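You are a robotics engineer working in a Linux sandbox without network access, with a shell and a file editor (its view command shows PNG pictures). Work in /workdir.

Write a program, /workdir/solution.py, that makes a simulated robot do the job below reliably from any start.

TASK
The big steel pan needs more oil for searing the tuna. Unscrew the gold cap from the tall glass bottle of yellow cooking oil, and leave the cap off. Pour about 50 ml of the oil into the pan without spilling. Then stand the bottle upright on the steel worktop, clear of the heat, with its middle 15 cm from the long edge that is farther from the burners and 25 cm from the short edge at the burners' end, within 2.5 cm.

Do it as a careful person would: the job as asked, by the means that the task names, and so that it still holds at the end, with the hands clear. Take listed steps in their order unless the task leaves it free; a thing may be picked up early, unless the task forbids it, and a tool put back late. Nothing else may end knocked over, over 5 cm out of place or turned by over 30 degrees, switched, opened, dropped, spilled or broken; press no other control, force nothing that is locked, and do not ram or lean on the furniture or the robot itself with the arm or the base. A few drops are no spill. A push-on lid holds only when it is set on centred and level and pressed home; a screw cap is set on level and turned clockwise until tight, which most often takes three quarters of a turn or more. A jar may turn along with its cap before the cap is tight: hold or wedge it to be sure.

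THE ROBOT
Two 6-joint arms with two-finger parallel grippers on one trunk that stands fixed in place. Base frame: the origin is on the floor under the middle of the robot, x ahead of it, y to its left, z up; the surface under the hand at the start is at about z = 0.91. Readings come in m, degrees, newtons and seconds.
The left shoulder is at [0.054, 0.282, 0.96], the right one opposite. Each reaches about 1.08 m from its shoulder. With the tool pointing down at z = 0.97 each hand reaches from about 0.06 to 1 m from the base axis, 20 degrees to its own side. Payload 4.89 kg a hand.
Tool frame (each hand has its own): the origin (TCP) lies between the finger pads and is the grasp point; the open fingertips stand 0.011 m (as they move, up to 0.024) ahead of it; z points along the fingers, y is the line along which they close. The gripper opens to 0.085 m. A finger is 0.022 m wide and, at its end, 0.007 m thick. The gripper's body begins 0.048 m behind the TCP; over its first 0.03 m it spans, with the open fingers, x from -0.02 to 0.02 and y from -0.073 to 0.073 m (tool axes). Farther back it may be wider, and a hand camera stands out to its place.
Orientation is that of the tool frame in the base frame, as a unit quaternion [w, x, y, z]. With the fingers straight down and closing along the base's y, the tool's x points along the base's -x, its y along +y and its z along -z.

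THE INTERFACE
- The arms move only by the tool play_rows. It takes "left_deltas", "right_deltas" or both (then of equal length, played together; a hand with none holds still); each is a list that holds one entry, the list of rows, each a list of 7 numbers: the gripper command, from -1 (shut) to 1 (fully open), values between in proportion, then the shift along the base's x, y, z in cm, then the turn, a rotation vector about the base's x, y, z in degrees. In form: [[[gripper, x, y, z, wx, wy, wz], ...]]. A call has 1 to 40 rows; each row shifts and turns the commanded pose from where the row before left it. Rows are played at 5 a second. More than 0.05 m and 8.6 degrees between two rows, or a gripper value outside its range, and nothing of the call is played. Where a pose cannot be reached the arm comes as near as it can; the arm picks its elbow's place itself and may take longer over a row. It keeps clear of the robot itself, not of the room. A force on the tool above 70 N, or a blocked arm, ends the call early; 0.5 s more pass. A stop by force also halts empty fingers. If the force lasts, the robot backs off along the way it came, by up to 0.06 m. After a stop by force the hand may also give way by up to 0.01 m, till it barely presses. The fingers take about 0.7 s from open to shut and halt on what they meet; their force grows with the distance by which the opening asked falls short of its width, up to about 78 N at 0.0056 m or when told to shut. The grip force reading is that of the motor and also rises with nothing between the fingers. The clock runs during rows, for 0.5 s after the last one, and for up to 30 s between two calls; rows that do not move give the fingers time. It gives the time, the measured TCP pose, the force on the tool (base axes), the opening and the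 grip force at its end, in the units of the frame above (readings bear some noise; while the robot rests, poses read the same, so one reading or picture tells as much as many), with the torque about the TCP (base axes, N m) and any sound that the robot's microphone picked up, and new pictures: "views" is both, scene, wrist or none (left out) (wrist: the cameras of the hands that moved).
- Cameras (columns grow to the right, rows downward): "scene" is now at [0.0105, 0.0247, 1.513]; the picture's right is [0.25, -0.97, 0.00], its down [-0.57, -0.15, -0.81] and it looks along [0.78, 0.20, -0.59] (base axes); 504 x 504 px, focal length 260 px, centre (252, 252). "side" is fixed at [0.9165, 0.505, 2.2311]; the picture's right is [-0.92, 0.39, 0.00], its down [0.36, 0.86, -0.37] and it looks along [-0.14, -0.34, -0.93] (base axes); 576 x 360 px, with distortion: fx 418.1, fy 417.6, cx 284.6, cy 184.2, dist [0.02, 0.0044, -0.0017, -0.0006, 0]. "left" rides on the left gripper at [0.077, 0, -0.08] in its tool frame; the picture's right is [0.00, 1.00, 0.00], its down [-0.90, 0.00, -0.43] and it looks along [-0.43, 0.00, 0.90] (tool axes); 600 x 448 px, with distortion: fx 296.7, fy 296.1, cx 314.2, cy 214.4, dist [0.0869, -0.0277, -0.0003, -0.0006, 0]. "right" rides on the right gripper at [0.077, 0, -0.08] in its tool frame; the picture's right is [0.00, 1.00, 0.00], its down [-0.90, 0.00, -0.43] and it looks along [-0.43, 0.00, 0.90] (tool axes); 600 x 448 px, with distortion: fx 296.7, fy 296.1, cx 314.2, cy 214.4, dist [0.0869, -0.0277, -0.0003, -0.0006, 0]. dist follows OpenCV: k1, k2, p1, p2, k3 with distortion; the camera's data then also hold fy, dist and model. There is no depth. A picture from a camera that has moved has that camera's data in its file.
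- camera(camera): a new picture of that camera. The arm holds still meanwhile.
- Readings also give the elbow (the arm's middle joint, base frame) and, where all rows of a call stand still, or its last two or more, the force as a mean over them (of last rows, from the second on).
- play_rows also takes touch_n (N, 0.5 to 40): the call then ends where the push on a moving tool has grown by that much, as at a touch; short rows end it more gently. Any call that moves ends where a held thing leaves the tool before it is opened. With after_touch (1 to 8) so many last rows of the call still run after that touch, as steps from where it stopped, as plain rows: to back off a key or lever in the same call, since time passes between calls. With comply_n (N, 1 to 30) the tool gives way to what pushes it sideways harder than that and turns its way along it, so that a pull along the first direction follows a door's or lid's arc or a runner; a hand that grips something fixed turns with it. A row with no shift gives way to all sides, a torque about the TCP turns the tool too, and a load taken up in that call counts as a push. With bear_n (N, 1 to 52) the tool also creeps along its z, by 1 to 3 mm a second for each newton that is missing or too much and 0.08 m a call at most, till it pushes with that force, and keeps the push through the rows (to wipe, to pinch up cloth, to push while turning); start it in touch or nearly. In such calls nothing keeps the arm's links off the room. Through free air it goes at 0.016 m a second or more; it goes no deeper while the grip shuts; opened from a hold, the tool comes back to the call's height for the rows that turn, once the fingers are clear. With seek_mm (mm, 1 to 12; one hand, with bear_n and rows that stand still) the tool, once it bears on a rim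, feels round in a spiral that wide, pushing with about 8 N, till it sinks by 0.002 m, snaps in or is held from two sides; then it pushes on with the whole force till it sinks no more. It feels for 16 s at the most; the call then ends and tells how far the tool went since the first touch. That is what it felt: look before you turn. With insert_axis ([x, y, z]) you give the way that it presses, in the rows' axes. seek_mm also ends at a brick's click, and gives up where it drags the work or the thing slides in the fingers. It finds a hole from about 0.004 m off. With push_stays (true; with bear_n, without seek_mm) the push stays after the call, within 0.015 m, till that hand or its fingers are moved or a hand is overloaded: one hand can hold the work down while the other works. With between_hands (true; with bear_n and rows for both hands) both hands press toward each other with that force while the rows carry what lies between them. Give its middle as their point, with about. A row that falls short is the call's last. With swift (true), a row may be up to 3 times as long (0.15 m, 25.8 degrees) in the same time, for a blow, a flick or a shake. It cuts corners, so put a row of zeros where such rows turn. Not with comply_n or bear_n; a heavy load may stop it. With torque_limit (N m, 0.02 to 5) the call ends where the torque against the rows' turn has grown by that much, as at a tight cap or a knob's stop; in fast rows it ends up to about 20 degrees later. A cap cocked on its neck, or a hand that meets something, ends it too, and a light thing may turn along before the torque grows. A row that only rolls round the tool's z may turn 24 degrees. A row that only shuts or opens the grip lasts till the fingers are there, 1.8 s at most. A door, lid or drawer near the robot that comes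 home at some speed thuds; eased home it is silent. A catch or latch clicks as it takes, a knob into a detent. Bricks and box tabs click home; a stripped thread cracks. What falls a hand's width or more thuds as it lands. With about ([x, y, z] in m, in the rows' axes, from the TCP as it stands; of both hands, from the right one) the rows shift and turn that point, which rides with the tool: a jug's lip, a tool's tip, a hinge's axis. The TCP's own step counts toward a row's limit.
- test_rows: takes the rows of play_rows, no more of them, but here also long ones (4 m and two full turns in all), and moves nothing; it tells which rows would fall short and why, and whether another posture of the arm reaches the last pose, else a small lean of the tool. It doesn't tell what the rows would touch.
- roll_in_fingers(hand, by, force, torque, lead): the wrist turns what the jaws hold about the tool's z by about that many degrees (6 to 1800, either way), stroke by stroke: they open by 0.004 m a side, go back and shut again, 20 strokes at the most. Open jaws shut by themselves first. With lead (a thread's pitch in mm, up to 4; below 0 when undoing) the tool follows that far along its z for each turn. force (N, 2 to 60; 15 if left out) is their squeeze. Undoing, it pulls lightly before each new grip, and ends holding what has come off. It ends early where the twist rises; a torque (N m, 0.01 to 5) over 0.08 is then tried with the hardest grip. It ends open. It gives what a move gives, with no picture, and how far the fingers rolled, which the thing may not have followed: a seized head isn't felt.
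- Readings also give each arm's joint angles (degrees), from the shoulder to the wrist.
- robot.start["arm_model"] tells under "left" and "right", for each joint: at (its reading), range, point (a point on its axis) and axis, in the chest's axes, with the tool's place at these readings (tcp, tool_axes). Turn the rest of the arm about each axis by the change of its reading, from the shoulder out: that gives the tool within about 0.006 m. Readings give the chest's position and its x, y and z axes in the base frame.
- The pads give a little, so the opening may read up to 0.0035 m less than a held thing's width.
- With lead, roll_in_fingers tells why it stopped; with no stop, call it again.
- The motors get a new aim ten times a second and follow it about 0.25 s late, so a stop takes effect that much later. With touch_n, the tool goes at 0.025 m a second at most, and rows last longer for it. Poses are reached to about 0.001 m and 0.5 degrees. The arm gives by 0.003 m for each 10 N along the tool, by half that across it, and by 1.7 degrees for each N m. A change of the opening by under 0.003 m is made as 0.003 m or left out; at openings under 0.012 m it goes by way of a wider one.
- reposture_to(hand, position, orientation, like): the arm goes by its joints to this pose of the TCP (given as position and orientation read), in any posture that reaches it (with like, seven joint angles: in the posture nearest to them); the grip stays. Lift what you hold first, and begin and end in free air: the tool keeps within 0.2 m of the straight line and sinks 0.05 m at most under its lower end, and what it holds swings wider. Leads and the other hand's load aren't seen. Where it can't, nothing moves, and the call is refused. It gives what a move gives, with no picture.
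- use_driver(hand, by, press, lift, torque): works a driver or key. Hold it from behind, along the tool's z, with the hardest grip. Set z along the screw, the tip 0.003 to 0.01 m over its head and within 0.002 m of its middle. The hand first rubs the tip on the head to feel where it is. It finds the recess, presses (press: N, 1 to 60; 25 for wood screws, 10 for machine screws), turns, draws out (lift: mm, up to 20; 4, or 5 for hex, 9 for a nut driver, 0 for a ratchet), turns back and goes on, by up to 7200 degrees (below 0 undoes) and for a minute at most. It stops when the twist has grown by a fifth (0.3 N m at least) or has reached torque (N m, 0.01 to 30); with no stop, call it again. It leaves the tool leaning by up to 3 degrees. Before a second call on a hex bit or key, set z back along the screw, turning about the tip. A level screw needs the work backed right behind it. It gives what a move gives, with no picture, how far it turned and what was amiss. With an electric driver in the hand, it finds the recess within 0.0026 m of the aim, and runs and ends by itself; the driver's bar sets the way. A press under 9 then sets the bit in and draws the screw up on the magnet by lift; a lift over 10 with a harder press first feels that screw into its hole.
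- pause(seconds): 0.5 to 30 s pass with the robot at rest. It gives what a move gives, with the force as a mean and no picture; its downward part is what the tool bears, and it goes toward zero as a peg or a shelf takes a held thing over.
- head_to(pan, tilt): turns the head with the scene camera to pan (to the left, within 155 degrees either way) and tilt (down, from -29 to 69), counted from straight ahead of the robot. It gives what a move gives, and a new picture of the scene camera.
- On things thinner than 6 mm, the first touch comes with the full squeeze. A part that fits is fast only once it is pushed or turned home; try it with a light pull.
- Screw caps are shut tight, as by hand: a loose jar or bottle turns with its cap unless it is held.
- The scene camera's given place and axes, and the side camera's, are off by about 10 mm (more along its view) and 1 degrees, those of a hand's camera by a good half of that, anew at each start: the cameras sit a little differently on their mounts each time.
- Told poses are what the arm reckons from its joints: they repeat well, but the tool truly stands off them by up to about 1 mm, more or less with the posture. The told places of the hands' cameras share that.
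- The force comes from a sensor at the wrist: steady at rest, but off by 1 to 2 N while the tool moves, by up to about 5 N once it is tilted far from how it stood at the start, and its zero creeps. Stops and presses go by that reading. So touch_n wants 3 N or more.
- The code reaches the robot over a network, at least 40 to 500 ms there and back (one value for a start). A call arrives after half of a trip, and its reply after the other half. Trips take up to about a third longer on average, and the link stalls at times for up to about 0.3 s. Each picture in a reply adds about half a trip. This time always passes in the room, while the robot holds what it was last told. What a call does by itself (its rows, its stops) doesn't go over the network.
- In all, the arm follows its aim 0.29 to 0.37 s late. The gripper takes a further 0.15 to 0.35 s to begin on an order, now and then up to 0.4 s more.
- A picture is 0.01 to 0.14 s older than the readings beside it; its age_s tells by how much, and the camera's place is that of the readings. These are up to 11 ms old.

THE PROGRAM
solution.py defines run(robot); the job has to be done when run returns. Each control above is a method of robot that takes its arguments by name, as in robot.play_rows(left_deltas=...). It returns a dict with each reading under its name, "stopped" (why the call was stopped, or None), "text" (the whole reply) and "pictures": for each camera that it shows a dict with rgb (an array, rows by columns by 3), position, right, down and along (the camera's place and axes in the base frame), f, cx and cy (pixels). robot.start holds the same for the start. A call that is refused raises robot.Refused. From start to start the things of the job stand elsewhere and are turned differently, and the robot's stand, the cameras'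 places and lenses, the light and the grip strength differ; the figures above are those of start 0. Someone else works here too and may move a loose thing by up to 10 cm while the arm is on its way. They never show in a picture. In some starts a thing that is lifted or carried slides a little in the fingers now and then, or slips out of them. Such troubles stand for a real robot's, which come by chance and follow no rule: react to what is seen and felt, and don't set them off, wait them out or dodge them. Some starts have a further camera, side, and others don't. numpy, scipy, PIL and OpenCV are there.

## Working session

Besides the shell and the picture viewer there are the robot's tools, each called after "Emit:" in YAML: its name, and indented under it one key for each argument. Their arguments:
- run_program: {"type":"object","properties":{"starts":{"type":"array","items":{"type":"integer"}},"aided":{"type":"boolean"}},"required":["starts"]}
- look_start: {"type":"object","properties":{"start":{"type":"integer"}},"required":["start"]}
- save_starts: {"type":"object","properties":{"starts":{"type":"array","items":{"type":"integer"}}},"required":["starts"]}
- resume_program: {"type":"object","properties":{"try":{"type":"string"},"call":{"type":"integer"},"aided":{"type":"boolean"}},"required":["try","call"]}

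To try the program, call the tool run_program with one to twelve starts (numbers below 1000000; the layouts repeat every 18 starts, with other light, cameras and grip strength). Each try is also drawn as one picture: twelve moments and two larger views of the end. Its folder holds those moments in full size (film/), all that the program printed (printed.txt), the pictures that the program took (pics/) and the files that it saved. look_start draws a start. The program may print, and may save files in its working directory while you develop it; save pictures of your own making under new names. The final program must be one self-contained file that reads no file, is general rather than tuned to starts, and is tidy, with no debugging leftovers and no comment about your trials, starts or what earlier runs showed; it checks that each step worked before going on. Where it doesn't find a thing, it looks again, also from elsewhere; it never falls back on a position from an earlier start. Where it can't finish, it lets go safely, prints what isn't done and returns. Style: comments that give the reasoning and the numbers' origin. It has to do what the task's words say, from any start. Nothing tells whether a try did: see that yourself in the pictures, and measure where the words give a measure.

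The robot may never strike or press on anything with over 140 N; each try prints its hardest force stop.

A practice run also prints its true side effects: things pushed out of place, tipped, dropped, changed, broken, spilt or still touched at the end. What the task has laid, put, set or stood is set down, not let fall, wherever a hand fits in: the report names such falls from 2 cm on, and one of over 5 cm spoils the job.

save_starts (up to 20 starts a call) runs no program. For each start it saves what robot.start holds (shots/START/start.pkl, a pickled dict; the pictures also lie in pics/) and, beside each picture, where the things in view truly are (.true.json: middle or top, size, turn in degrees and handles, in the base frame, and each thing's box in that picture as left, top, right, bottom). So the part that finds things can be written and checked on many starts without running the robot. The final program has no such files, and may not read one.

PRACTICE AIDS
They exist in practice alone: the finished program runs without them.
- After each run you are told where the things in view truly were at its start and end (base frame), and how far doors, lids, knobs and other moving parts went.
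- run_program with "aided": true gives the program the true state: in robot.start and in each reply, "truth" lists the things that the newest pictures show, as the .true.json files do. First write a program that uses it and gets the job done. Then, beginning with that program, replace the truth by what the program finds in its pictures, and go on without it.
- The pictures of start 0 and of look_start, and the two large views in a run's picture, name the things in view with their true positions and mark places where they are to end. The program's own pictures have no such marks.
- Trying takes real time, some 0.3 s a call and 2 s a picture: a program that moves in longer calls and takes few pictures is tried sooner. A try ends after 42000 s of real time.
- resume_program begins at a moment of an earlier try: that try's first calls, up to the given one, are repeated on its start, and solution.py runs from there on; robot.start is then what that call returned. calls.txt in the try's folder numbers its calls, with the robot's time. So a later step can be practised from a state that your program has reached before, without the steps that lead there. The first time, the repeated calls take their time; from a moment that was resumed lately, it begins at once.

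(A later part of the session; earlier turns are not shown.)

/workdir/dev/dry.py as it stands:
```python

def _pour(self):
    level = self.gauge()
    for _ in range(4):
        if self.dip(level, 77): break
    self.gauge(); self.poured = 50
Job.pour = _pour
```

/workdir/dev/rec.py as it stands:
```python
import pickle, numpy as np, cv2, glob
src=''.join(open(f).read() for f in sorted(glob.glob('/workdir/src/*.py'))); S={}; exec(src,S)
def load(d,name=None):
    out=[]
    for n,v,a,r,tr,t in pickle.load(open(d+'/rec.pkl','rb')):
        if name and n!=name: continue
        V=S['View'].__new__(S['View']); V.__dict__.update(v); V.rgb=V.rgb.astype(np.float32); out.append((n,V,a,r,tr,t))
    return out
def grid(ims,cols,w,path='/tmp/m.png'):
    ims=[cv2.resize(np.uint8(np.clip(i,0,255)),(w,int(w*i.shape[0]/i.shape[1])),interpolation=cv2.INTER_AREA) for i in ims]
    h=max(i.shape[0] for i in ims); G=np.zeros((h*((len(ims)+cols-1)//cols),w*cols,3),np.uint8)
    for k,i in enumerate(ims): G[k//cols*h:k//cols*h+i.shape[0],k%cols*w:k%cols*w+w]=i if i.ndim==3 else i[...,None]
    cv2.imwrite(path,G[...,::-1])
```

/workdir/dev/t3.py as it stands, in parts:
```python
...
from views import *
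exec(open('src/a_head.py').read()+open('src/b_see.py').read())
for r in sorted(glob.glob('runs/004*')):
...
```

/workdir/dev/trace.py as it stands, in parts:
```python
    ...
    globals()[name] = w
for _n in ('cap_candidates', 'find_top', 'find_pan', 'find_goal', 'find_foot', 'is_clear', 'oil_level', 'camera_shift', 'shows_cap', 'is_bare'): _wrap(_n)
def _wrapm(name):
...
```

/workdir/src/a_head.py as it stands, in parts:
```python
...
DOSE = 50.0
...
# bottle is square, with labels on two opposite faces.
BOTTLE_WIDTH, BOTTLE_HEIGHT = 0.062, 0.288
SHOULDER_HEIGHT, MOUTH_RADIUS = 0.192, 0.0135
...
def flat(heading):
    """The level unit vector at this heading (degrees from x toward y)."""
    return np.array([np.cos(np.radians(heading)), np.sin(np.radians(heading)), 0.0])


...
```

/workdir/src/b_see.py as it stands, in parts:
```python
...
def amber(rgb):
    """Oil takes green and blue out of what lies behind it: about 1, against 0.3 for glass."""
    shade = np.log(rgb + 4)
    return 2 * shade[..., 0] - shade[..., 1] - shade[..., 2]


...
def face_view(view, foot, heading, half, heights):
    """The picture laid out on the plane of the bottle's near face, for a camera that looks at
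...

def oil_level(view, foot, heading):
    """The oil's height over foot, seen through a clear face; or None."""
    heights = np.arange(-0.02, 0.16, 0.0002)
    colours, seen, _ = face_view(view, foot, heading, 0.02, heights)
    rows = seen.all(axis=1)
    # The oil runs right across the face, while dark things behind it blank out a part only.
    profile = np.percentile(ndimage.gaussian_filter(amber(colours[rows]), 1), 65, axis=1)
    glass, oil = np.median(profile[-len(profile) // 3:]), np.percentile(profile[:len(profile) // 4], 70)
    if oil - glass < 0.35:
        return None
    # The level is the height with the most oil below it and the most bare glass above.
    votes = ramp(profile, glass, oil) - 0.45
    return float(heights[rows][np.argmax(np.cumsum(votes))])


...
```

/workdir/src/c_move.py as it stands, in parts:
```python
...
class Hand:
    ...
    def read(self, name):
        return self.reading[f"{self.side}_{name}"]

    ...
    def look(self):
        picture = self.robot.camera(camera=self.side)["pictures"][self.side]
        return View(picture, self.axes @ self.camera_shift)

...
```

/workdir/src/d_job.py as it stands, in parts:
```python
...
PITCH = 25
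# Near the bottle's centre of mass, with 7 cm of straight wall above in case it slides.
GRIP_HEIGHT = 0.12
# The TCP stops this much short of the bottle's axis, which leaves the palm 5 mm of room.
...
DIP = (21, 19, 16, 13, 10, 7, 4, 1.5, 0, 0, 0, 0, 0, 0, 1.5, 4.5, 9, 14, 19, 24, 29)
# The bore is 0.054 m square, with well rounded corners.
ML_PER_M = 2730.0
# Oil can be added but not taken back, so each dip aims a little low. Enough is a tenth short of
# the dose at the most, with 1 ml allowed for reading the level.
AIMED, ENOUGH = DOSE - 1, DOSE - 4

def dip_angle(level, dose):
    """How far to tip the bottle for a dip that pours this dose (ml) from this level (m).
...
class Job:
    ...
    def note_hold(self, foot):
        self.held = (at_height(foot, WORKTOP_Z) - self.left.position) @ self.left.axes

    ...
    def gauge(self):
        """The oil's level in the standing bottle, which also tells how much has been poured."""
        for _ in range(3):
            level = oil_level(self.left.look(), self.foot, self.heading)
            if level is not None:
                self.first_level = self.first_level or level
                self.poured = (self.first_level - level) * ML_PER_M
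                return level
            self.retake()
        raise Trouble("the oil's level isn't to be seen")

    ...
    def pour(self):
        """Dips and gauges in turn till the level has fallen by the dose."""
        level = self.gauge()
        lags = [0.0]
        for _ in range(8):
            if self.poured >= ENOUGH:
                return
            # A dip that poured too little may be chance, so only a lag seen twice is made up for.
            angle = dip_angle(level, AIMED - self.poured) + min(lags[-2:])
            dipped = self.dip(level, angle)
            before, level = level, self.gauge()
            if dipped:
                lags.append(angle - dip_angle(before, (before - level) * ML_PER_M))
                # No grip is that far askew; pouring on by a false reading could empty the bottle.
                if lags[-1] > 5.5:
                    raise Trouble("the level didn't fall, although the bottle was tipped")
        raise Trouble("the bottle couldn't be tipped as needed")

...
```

```bash
cd /workdir; cp solution.py dev/solution_run016.py; ls runs/016_start888 runs/016_start888/pics | head -70 | tr '\n' ' '; echo; for s in 888 5401 9008; do echo == $s; tail -32 runs/016_start$s/calls.txt | cut -c1-110 | head -26; done
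```

```text
runs/016_start888: calls.txt film film.png pics printed.txt solution.py  runs/016_start888/pics: 000_left.json 000_left.png 000_right.json 000_right.png 000_scene.json 000_scene.png 000_side.json 000_side.png 003_left.json 003_left.png 006_left.json 006_left.png 008_left.json 008_left.png 011_left.json 011_left.png 014_scene.json 014_scene.png 018_right.json 018_right.png 020_right.json 020_right.png 028_left.json 028_left.png 030_left.json 030_left.png 033_left.json 033_left.png 038_left.json 038_left.png 046_left.json 046_left.png 050_left.json 050_left.png 052_left.json 052_left.png 057_left.json 057_left.png 063_right.json 063_right.png 067_right.json 067_right.png 069_right.json 069_right.png 086_right.json 086_right.png 087_left.json 087_left.png 089_right.json 089_right.png 093_left.json 093_left.png 095_right.json 095_right.png 103_left.json 103_left.png 111_left.json 111_left.png 
== 888
59 100.7 s play_rows
60 125.9 s roll_in_fingers
61 127.9 s play_rows
62 133.1 s play_rows
63 136.7 s play_rows
64 138.4 s play_rows
65 141.2 s play_rows
66 142.4 s play_rows
67 144.9 s play_rows
68 145.0 s camera
69 145.1 s camera
70 147.3 s play_rows
71 147.4 s camera
72 148.6 s play_rows
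73 151.6 s play_rows
74 151.7 s camera
75 156.1 s play_rows
76 156.2 s camera
77 161.2 s play_rows
78 165.0 s play_rows
79 166.0 s play_rows
80 169.1 s play_rows
81 171.2 s play_rows
82 171.3 s camera
83 174.3 s play_rows
84 175.5 s play_rows
== 5401
50 91.8 s play_rows
51 116.8 s roll_in_fingers
52 118.7 s play_rows
53 124.0 s play_rows
54 127.7 s play_rows
55 129.8 s play_rows
56 132.6 s play_rows
57 133.9 s play_rows
58 136.6 s play_rows
59 136.8 s camera
60 137.2 s camera
61 139.6 s play_rows
62 139.8 s camera
63 141.3 s play_rows
64 143.5 s play_rows
65 143.8 s camera
66 148.4 s play_rows
67 148.6 s camera
68 153.9 s play_rows
69 157.8 s play_rows
70 158.9 s play_rows
71 161.2 s play_rows
72 163.5 s play_rows
73 163.8 s camera
74 167.0 s play_rows
75 168.2 s play_rows
== 9008
44 86.0 s play_rows
45 111.2 s roll_in_fingers
46 113.4 s play_rows
47 118.8 s play_rows
48 122.5 s play_rows
49 124.5 s play_rows
50 127.5 s play_rows
51 128.9 s play_rows
52 131.7 s play_rows
53 132.1 s camera
54 132.6 s camera
55 135.3 s play_rows
56 135.7 s camera
57 137.3 s play_rows
58 140.5 s play_rows
59 140.9 s camera
60 145.7 s play_rows
61 146.1 s camera
62 151.5 s play_rows
63 155.3 s play_rows
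64 156.4 s play_rows
65 159.6 s play_rows
66 161.9 s play_rows
67 162.3 s camera
68 165.6 s play_rows
69 167.0 s play_rows
```

```bash
cd /workdir; cat dev/fit.py; f=$(ls runs/016_start888/pics/*left.json | tail -2 | head -1); echo $f; cat $f | tr -d ' \n'
```

```text
import sys,re; sys.path.insert(0,'dev')
from rec import *
from scipy.optimize import least_squares
from scipy.spatial.transform import Rotation as R
def q(o): w,x,y,z=o['left_orientation']; return R.from_quat([x,y,z,w])
ax=S['UP']@S['aim'](0,25); tilt=lambda Q: np.degrees(np.arccos(Q.apply(ax)[2]))
D=[]
for d in sys.argv[1:]:
    L=[(t,S['oil_level'](V,*a)*1000) for n,V,a,r,tr,t in load(d,'oil_level') if abs(a[1]+70)<2 and abs(a[0][2]-.91)<.003 and r]
    for n,k,o in pickle.load(open(d+'/log.pkl','rb')):
        if 'left_deltas' in k and n=='play_rows':
            Q=q(last); T=[]
            for r in k['left_deltas'][0]: Q=R.from_rotvec(r[4:],degrees=True)*Q; T.append(tilt(Q))
            if max(T)>85 and o['left_finger_gap']<.07:
                b=[l for t,l in L if t<o['time']][-1]; a=[l for t,l in L if t>o['time']][0]
                D.append((int(d.split('start')[1]),b,max(T),b-a,o['time']-last['time']))
        if 'left_position' in o: last=o
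D=np.array(D)
f=lambda p,l,a: (np.maximum(a-p[0]+p[1]*(l-75),0)/p[2])**2
r=least_squares(lambda p:f(p,D[:,1],D[:,2])-D[:,3],[89.5,.1,1.6]); print(r.x,r.fun.std())
print(' | '.join('%d %.0f %.1f %.1f %+.1f'%(*x[:4],-e) for x,e in zip(D,r.fun)))
runs/016_start888/pics/103_left.json
{"position":[0.5112,0.1039,0.9933],"right":[0.9376,0.3478,0.0009],"down":[-0.0044,0.0091,1.0],"along":[0.3477,-0.9376,0.0101],"f":296.7,"cx":314.2,"cy":214.4,"fy":296.1,"dist":[0.0869,-0.0277,-0.0003,-0.0006,0],"model":"radial","age_s":0.028}
```

```bash
cd /workdir; cat > dev/t13.py <<'EOF'
import sys,json; sys.path.insert(0,'dev')
from rec import *
ims=[]
for d in sorted(glob.glob('runs/016_*')):
    fs=sorted(glob.glob(d+'/pics/*_left.json')); out=[]
    def view(f,shift=np.zeros(3)):
        p=json.load(open(f)); p['rgb']=cv2.imread(f[:-4]+'png')[...,::-1]
        C=np.array([p['right'],p['down'],p['along']]).T
        a=np.radians(25.5); T=np.array([[0,1,0],[-np.cos(a),0,-np.sin(a)],[-np.sin(a),0,np.cos(a)]]).T
        A=C@T.T; pos=np.array(p['position'])-A@[.077,0,-.08]
        return S['View'](p,A@shift),pos,A
    V,pos,A=view(fs[2]); sh=S['camera_shift'](V,pos,A,.0852)
    if sh is None: V,pos,A=view(fs[3]); sh=S['camera_shift'](V,pos,A,.0852)
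    lastr=[f for f in sorted(glob.glob(d+'/pics/*_right.json'))]
    for f in fs[5:]:
        V,pos,A=view(f,sh); h=S['bearing'](A[:,1])-90
        if int(f[-13:-10])<int(lastr[4][-14:-11]): continue
        if abs(h+70)<2 and abs(pos[1])<.02: z=.91
        elif abs(h+55)<2: z=.93
        else: continue
        foot=S['at_height'](pos+.003*S['flat'](h),z)
        out.append('%.1f@%.1f'%(1e3*S['oil_level'](V,foot,h),1e3*(pos[2]-z-.12)))
        if d.split('start')[1] in('888','5401','9008'): ims.append(V.rgb[::-1,::-1])
    print(d[14:],open(d+'/printed.txt').read()[22:27],np.round(1e3*sh),out)
grid(ims,3,420)
EOF
python dev/t13.py
```

```text
1443 50 ml [ 4.  3. -2.] ['81.6@-0.3', '81.4@-0.3', '63.6@-0.3']
160214 50 ml [-0.  5. -9.] ['88.2@-1.5', '87.0@-2.7', '70.8@-2.4']
29165 46 ml [ 7. -3.  1.] ['79.8@-0.6', '80.4@-0.1', '64.0@-0.7', '64.4@-0.4', '62.8@-0.4']
317023 46 ml [1. 4. 5.] ['80.8@-0.5', '80.0@-1.1', '64.0@-0.5']
470 47 ml [ 5.  4. 13.] ['83.8@1.4', '82.2@-0.2', '67.8@0.8', '66.4@-0.6', '65.2@0.5']
51219 46 ml [ 7. -5. -0.] ['89.4@-0.1', '71.2@-2.6', '88.6@-0.7', '89.2@-0.2', '72.0@-0.2']
5401 56 ml [  9. -10.  -2.] ['76.2@0.3', '76.2@0.2', '55.8@-0.2']
640804 51 ml [ 3. -1. -8.] ['78.4@-0.7', '78.8@-0.0', '60.0@-0.7']
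7019 51 ml [ 5.  0. -9.] ['77.6@0.4', '78.0@0.6', '59.2@0.1']
73802 48 ml [-5.  0.  0.] ['85.8@-0.6', '86.0@-0.5', '69.4@-0.6']
888 58 ml [10. -0. -5.] ['83.0@-0.2', '83.2@-0.1', '62.8@-0.6']
9008 54 ml [ 3.  2. -9.] ['77.8@-1.1', '78.4@-0.5', '58.4@-1.0']
```

View /tmp/m.png

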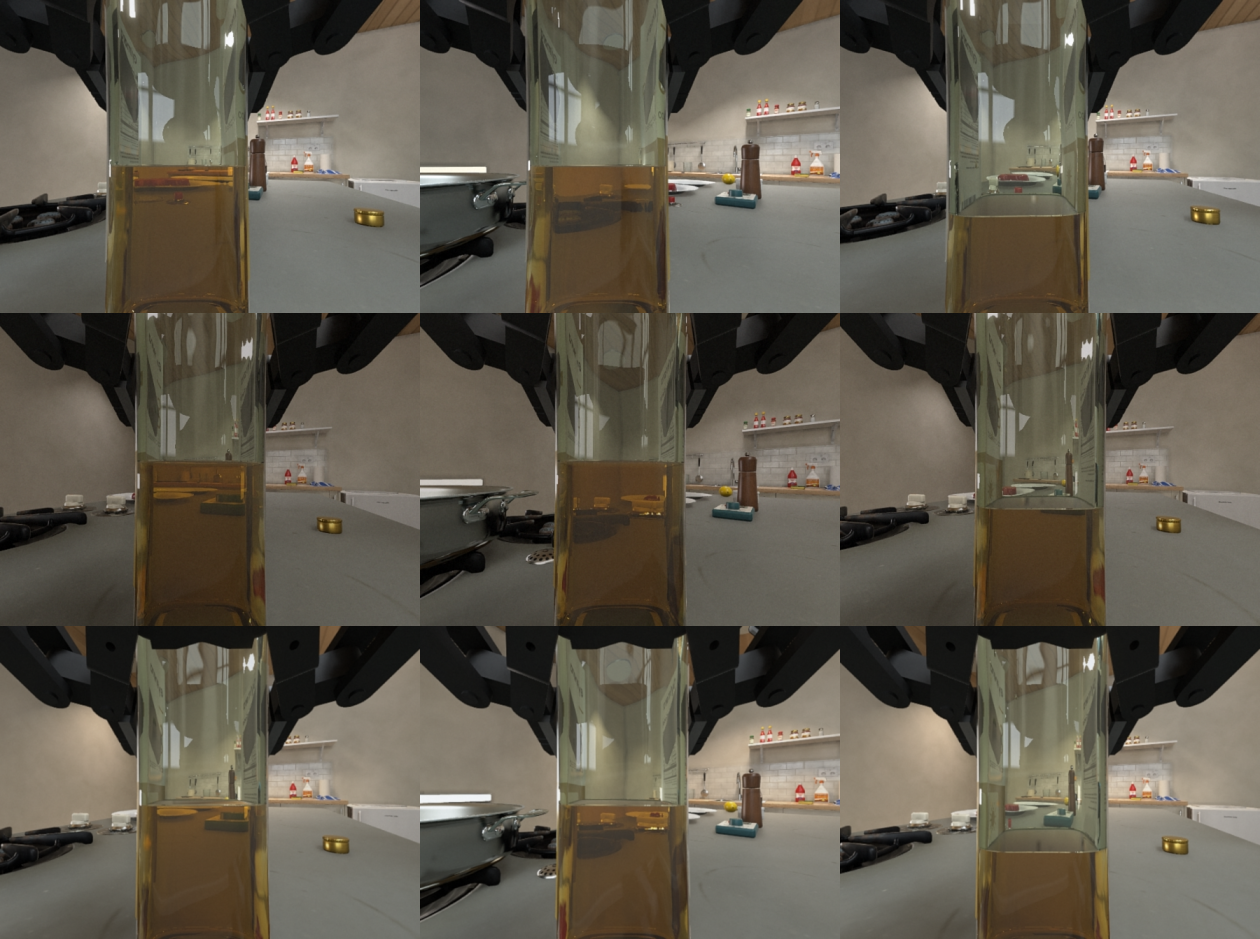

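```bash
cd /workdir; cat > dev/t14.py <<'EOF'
import sys; sys.path.insert(0,'dev')
from rec import *
from scipy import ndimage
W=[]
for d in sorted(glob.glob('runs/01[345]_*')):
    out=[]
    for n,V,a,r,tr,t in load(d,'oil_level'):
        if abs(a[1]+70)>2: continue
        c,seen,sides=S['face_view'](V,a[0],a[1],.05,np.arange(.036,.046,.0005))
        p=np.array([np.median(S['amber'](c)[:,j][seen[:,j]]) for j in range(len(sides))])
        lo,hi=np.percentile(p,15),np.percentile(p,70)
        lab,k=ndimage.label(ndimage.binary_closing(p>lo+.3*(hi-lo),iterations=4)); m=lab==1+np.argmax(np.bincount(lab)[1:])
        e=''
        if tr: b=[x['centre'] for x in tr if 'bottle' in x['name']]; e='(%+.0f)'%(1e3*(np.array(b[0])-a[0])@S['flat'](a[1])) if b else ''
        out.append('%.1f%s'%(m.sum()*.5,e)); W.append(m.sum()*.5)
    print(d[5:],*out,end=' | ')
print('\n',np.mean(W),np.std(W),min(W),max(W))
EOF
python dev/t14.py 2>&1 | tail -3
```

```text
013_start100 52.5 53.0 | 013_start101 52.5 52.5 | 013_start102 54.0 54.0 53.5 | 013_start103 54.5 57.5 | 013_start104 55.5 56.5 | 013_start105 54.0 54.0 | 013_start106 53.0 53.0 | 013_start107 52.0 51.0 51.0 | 013_start108 54.0 54.0 | 014_start104 54.0(+0) 53.0(+1) | 014_start105 54.5(-1) 52.0(+3) 52.0(+3) | 014_start106 54.0(-1) 53.5(+0) | 015_start128743 54.0(-1) 50.0(+6) | 015_start2011 53.5(+0) 53.5(+0) | 015_start250114 52.5(+1) 52.5(+1) | 015_start30402 52.5(+0) 52.0(+2) | 015_start333 54.5(-0) 54.5(+1) | 015_start45007 54.0(-0) 54.0(+0) | 015_start4519 55.5(-1) 56.0(-1) | 015_start581 55.0(-0) 54.0(-1) | 015_start6620 51.5(+1) 51.5(+2) | 015_start77130 55.0(-1) 54.5(-1) | 015_start8096 55.5(-0) 55.0(-0) | 015_start912345 54.5(-1) 54.5(-0) | 
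 53.627450980392155 1.4546852541954043 50.0 57.5
```

```bash
cd /workdir; cat > dev/gauges.py <<'EOF'
import sys,json; sys.path.insert(0,'dev')
from rec import *
def view(f,shift=np.zeros(3)):
    p=json.load(open(f)); p['rgb']=cv2.imread(f[:-4]+'png')[...,::-1]
    C=np.array([p['right'],p['down'],p['along']]).T
    a=np.radians(25.5); T=np.array([[0,1,0],[-np.cos(a),0,-np.sin(a)],[-np.sin(a),0,np.cos(a)]]).T
    A=C@T.T; pos=np.array(p['position'])-A@[.077,0,-.08]
    return S['View'](p,A@shift),pos,A
def gauges():
    for d in sorted(glob.glob('runs/01[012345]_*')):
        for n,V,a,r,tr,t in load(d,'oil_level'):
            if abs(a[1]+70)>2 or r is None: continue
            b=[x['centre'] for x in tr or [] if 'bottle' in x['name']]
            yield d[5:].replace('start',''),V,a[0],a[1],(np.array(b[0])-a[0])@S['flat'](a[1]) if b else np.nan
    for d in sorted(glob.glob('runs/016_*')):
        fs=sorted(glob.glob(d+'/pics/*_left.json'))
        V,pos,A=view(fs[2]); sh=S['camera_shift'](V,pos,A,.0852)
        lastr=sorted(glob.glob(d+'/pics/*_right.json'))
        for f in fs[5:]:
            V,pos,A=view(f,sh); h=S['bearing'](A[:,1])-90
            if int(f[-13:-10])>int(lastr[4][-14:-11]) and abs(h+70)<2 and abs(pos[1])<.02:
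                yield d[5:].replace('start',''),V,S['at_height'](pos+.003*S['flat'](h),.91),h,np.nan
EOF
cat > dev/t15.py <<'EOF'
from gauges import *
A=[];B=[]
for name,V,foot,h,e in gauges():
    c,seen,sides=S['face_view'](V,foot,h,.05,np.arange(.036,.044,.001))
    a=S['amber'](c); A+=[c,c[:1]*0]; B+=[np.dstack([(a-np.percentile(a,15))*150+30]*3),c[:1]*0]
A=np.vstack(A);B=np.vstack(B); print(len(A)//9)
cv2.imwrite('/tmp/m.png',cv2.resize(np.uint8(np.clip(np.hstack([A*1.5,B]),0,255))[...,::-1],(1000,900),interpolation=cv2.INTER_AREA))
EOF
PYTHONPATH=dev python dev/t15.py
```

```text
Traceback (most recent call last):
  File "/workdir/dev/t15.py", line 1, in <module>
    from gauges import *
  File "/workdir/dev/gauges.py", line 2, in <module>
    from rec import *
  File "/workdir/dev/rec.py", line 1, in <module>
    import pickle, numpy as np, cv2, glob
ModuleNotFoundError: No module named 'cv2'
```

View /tmp/m.png

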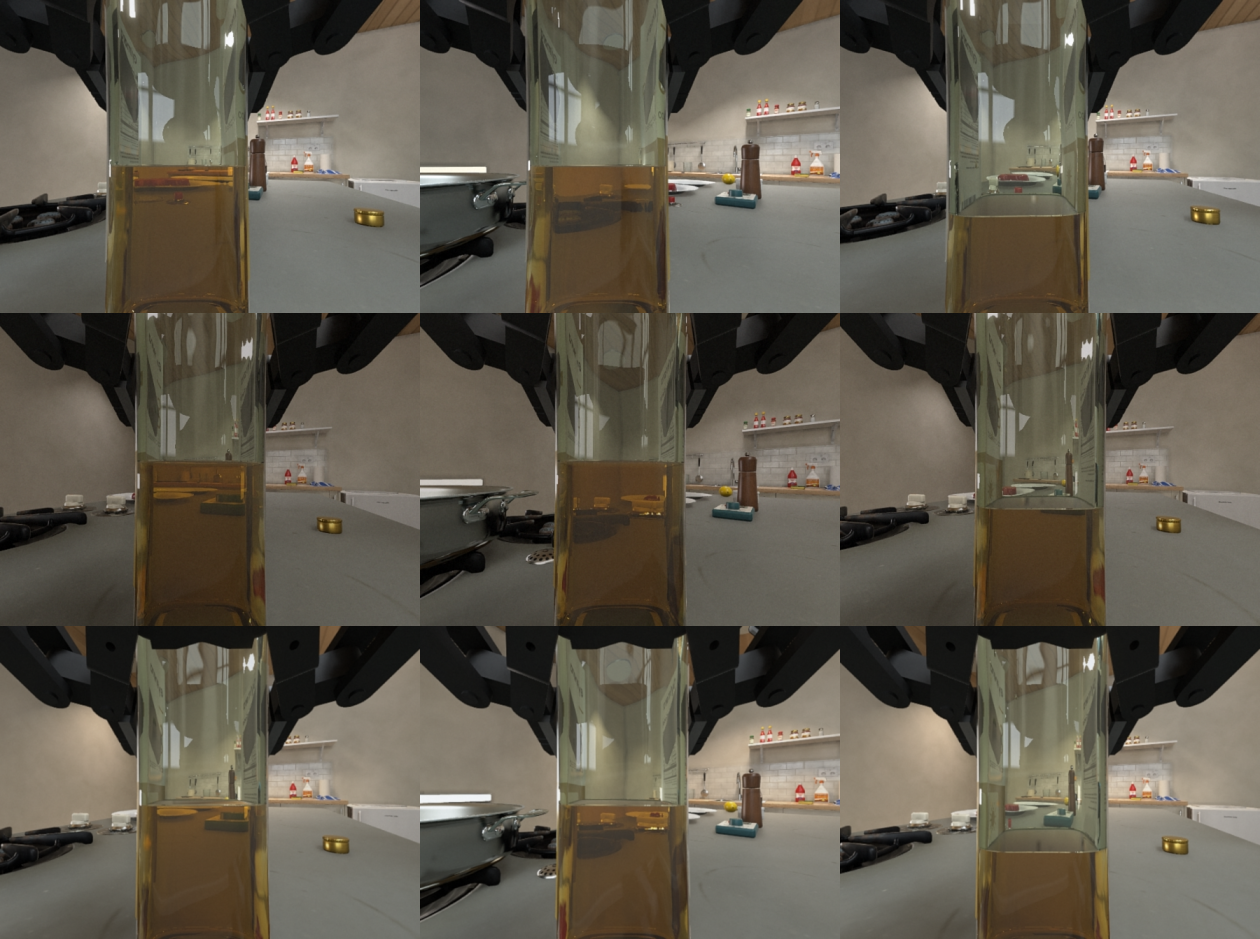

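```bash
cd /workdir; cmp solution.py dev/solution_run016.py && echo "solution.py is the clean run-016 build"; python dev/t15.py
```

```text
solution.py is the clean run-016 build
129
```

View /tmp/m.png

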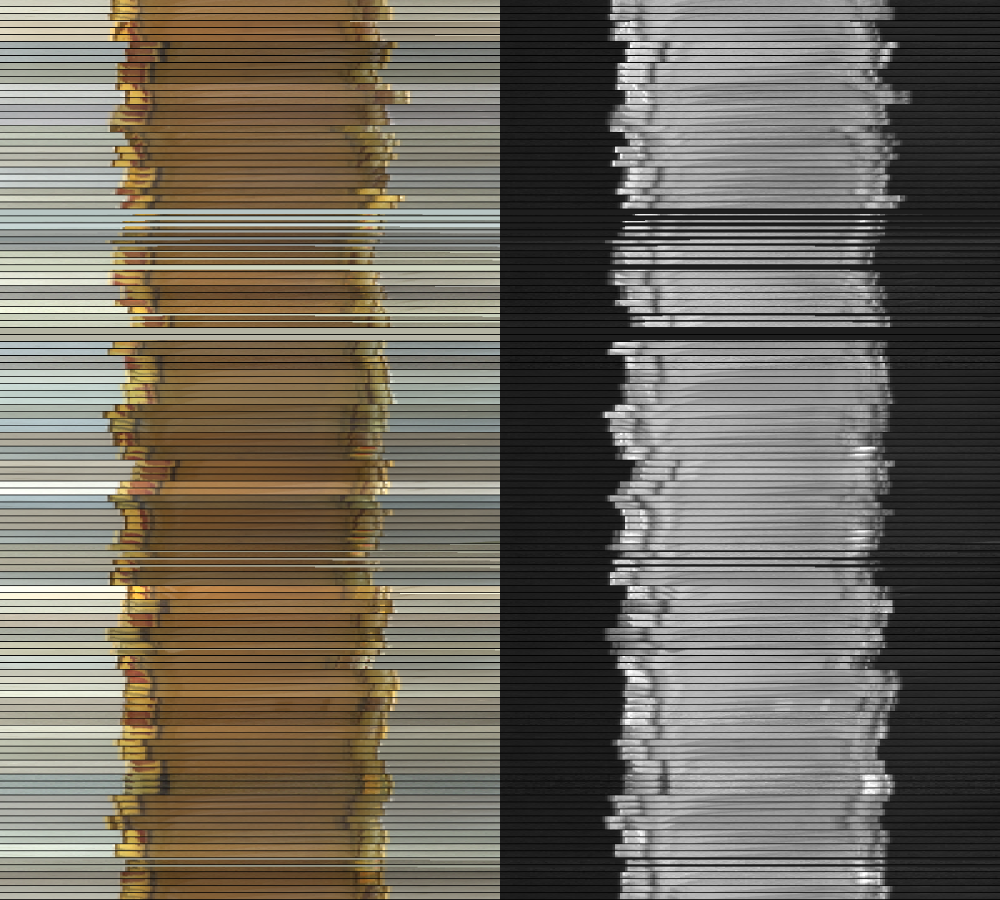

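```bash
cd /workdir; cat > dev/t16.py <<'EOF'
from gauges import *
lows={};first={}
for name,V,foot,h,e in gauges():
    H=np.arange(-.02,.16,.0002); c,seen,_=S['face_view'](V,foot,h,.02,H); r=seen.all(axis=1)
    lows.setdefault(name,[]).append(round(1e3*H[r][0])); first.setdefault(name[4:],round(1e3*S['oil_level'](V,foot,h)))
    top=H[r][-1]
print(sorted(((max(v),k) for k,v in lows.items()),reverse=True)[:10]); print(np.percentile([max(v) for v in lows.values()],[0,25,50,75]),top)
print(sorted(first.values()))
EOF
python dev/t16.py; python - <<'EOF'
import glob,json,numpy as np
P=[json.load(open(f)) for f in glob.glob('/workdir/runs/*/pics/000_left.json')]
for k in('f','cy'): print(k,np.percentile([p[k] for p in P],[0,10,50,90,100]))
EOF
```

```text
[(47, '012_56'), (42, '011_43'), (42, '011_39'), (39, '011_40'), (38, '016_73802'), (38, '015_2011'), (38, '012_43'), (37, '015_581'), (37, '015_128743'), (36, '015_30402')]
[17.  24.5 30.  34. ] 0.149999999999999
[66, 68, 68, 69, 70, 71, 72, 73, 73, 74, 76, 77, 78, 78, 78, 78, 78, 79, 80, 80, 80, 80, 81, 81, 81, 81, 81, 82, 82, 83, 84, 84, 85, 85, 86, 86, 87, 87, 88, 89, 89, 89, 89, 90, 90, 90, 91, 91, 91, 93, 93]
f [296.7 296.7 296.7 296.7 296.7]
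cy [214.4 214.4 214.4 214.4 214.4]
```

```bash
cd /workdir; python - <<'EOF'
def sub(p,a,b):
    s=open(p).read(); assert s.count(a)==1,(p,a); open(p,'w').write(s.replace(a,b))
sub('src/a_head.py','BOTTLE_WIDTH, BOTTLE_HEIGHT = 0.062, 0.288','BOTTLE_WIDTH, BOTTLE_HEIGHT, BORE = 0.062, 0.288, 0.0535')
sub('src/b_see.py','''def oil_level(view, foot, heading):''','''def range_foot(view, foot, heading):
    """Where the held bottle stands, by how wide its oil shows against the steel; or None."""
    colours, seen, sides = face_view(view, foot, heading, 0.045, np.arange(0.034, 0.044, 0.0005))
    rows = seen.all(axis=1)
    if not rows.any():
        return None
    strength = np.median(amber(colours[rows]), axis=0)
    steel, oil = np.percentile(strength, [15, 70])
    size = np.ptp(sides[strength >= steel + 0.3 * (oil - steel)]) / BORE
    # The pads leave room for about a centimetre either way, an eighth of the distance.
    if abs(size - 1) > 0.15:
        return None
    distance = (foot - view.origin) @ flat(heading) - BOTTLE_WIDTH / 2
    return foot + flat(heading) * distance * (1 / size - 1)


def oil_level(view, foot, heading):''')
sub('src/d_job.py','''            level = oil_level(self.left.look(), self.foot, self.heading)
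            if level is not None:
''','''            view = self.left.look()
            # A slide also changes the bottle's distance, and with it the scale of the reading.
            foot = range_foot(view, self.foot, self.heading)
            if foot is not None:
                self.note_hold(foot)
            level = oil_level(view, self.foot, self.heading)
            if level is not None:
''')
sub('src/d_job.py','''# Near the bottle's centre of mass, with 7 cm of straight wall above in case it slides.
GRIP_HEIGHT = 0.12''','''# Near the bottle's centre of mass, with 8 cm of straight wall above in case it slides. The
# hand's camera then sees the face from about 2 cm up.
GRIP_HEIGHT = 0.11''')
sub('src/d_job.py','''# The bore is 0.054 m square, with well rounded corners.''','''# The bore's square, less its well rounded corners.''')
sub('src/d_job.py','''# Oil can be added but not taken back, so each dip aims a little low. Enough is a tenth short of
# the dose at the most, with 1 ml allowed for reading the level.
AIMED, ENOUGH = DOSE - 1, DOSE - 4''','''# The arm's half degree of error makes 7 ml in a full dip, and oil can be added but not taken
# back; so the first dip stays that far short, and a small one makes up the rest.
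FULL_DIP = DOSE - 7
# Within a millimetre of level.
ENOUGH = DOSE - 3''')
sub('src/d_job.py','dip_angle(level, AIMED - self.poured)','dip_angle(level, min(DOSE - self.poured, FULL_DIP))')
EOF
cat > dev/t17.py <<'EOF'
from gauges import *
E=[];L={}
for name,V,foot,h,e in gauges():
    f=S['range_foot'](V,foot,h)
    if f is None: print('none',name); continue
    E.append(((f-foot)@S['flat'](h),e)); L.setdefault(name,[]).append((S['oil_level'](V,foot,h),S['oil_level'](V,f,h)))
E=1e3*np.array(E); k=~np.isnan(E[:,1])
print('depth error before: mean %.2f sd %.2f max %.1f; after: mean %.2f sd %.2f max %.1f'%(E[k,1].mean(),E[k,1].std(),abs(E[k,1]).max(),(E[k,1]-E[k,0]).mean(),(E[k,1]-E[k,0]).std(),abs(E[k,1]-E[k,0]).max()))
dry=np.array([(np.array(v[0])-v[-1])*2730 for n,v in L.items() if n[:3] in('010','011','012','015') and len(v)>1]); print('dry runs, false ml: rms',np.sqrt((dry**2).mean(0)).round(2),'max',abs(dry).max(0).round(1))
print(' | '.join('%s %.0f>%.0f'%(n,*((np.array(v[0])-v[-1])*2730)) for n,v in L.items() if n[:3] in('013','014','016')))
EOF
python dev/t17.py
```

```text
none 012_56
depth error before: mean 0.19 sd 1.53 max 5.6; after: mean -0.02 sd 1.51 max 4.2
dry runs, false ml: rms [0.96 0.89] max [2.7 2.7]
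013_100 49>50 | 013_101 48>49 | 013_102 51>51 | 013_103 49>47 | 013_104 51>49 | 013_105 45>45 | 013_106 46>48 | 013_107 48>52 | 013_108 51>51 | 014_104 45>47 | 014_105 48>49 | 014_106 49>50 | 016_1443 49>50 | 016_160214 48>49 | 016_29165 46>48 | 016_317023 46>48 | 016_470 51>51 | 016_51219 48>46 | 016_5401 56>54 | 016_640804 50>51 | 016_7019 50>50 | 016_73802 45>47 | 016_888 55>56 | 016_9008 53>53
```

```bash
cd /workdir; cat >> dev/t17.py <<'EOF'
for n,v in L.items():
    d=(np.array(v[0])-v[-1])*2730
    if n[:3] in('010','011','012','015') and abs(d).max()>1.5: print(n,d.round(1),end='; ')
EOF
python dev/t17.py | tail -1; echo; grep -E "/lower|/set_down|/gauge|/grasp" runs/014_start104/trace.txt | tail -7 | cut -c1-110; grep -E "/lower|/set_down|/gauge" runs/015_start128743/trace.txt | cut -c1-110
```

```text
010_29 [-1.1 -1.6]; 012_43 [2.2 2.7]; 015_128743 [-2.7  1.1]; 015_333 [1.6 1.1]; 015_8096 [1.1 1.6]; 
  80.2 /lower None L [0.5489, 0.0013, 1.0305] 0.0617 90.0 [-0.3, -6.2, -4.8] R [0.3602, -0.4396, 1.3096] 0.085
  80.2 /set_down None L [0.5489, 0.0013, 1.0305] 0.0617 90.0 [-0.3, -6.2, -4.8] R [0.3602, -0.4396, 1.3096] 0.
 138.7 /gauge 0.0690 L [0.5489, 0.0013, 1.0305] 0.0617 90.0 [-0.3, -6.2, -4.8] R [0.5502, 0.0001, 1.2705] 0.08
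 164.6 /lower None L [0.5467, 0.0003, 1.0427] 0.0612 89.2 [-1.0, -6.3, -6.1] R [0.6212, -0.2203, 1.3008] 0.085
 179.9 /grasp True L [0.5452, 0.0027, 1.0302] 0.0617 90.0 [-1.0, -5.9, -0.3] R [0.6212, -0.2203, 1.3008] 0.085
 179.9 /set_down None L [0.5452, 0.0027, 1.0302] 0.0617 90.0 [-1.0, -5.9, -0.3] R [0.6212, -0.2203, 1.3008] 0.
 179.9 /gauge 0.0524 L [0.5452, 0.0027, 1.0302] 0.0617 90.0 [-1.0, -5.9, -0.3] R [0.6212, -0.2203, 1.3008] 0.0
  62.3 /lower None L [0.549, 0.0024, 1.0295] 0.0616 94.3 [-1.7, -1.7, -4.8] R [0.3604, -0.4401, 1.3095] 0.0853
  62.3 /set_down None L [0.549, 0.0024, 1.0295] 0.0616 94.3 [-1.7, -1.7, -4.8] R [0.3604, -0.4401, 1.3095] 0.0
 125.3 /gauge 0.0682 L [0.549, 0.0024, 1.0295] 0.0616 94.3 [-1.7, -1.7, -4.8] R [0.55, 0.0006, 1.2697] 0.0853
 151.1 /lower None L [0.5486, 0.0028, 1.0413] 0.0616 94.7 [-2.0, -1.3, -4.5] R [0.62, -0.2209, 1.2999] 0.0853
 156.3 /set_down None L [0.5487, 0.0028, 1.03] 0.0616 94.5 [-1.5, -1.5, 0.1] R [0.62, -0.2209, 1.2999] 0.0853
 156.3 /gauge 0.0692 L [0.5487, 0.0028, 1.03] 0.0616 94.5 [-1.5, -1.5, 0.1] R [0.62, -0.2209, 1.2999] 0.0853
 167.0 /lower None L [0.3882, 0.1493, 1.03] 0.0616 94.6 [-1.3, -1.6, -4.6] R [0.3595, -0.4393, 1.3098] 0.0853
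```

```bash
cd /workdir; cat src/*.py dev/dry.py dev/trace.py > solution.py; sed -i "s/'find_foot', 'is_clear'/'find_foot', 'range_foot', 'is_clear'/" solution.py dev/trace.py; python -c "import solution"; python -c "print([x%18 for x in [56,43,39,3601,3604,3605,3610,3615,3616]])"
```

```text
[2, 7, 3, 1, 4, 5, 10, 15, 16]
```

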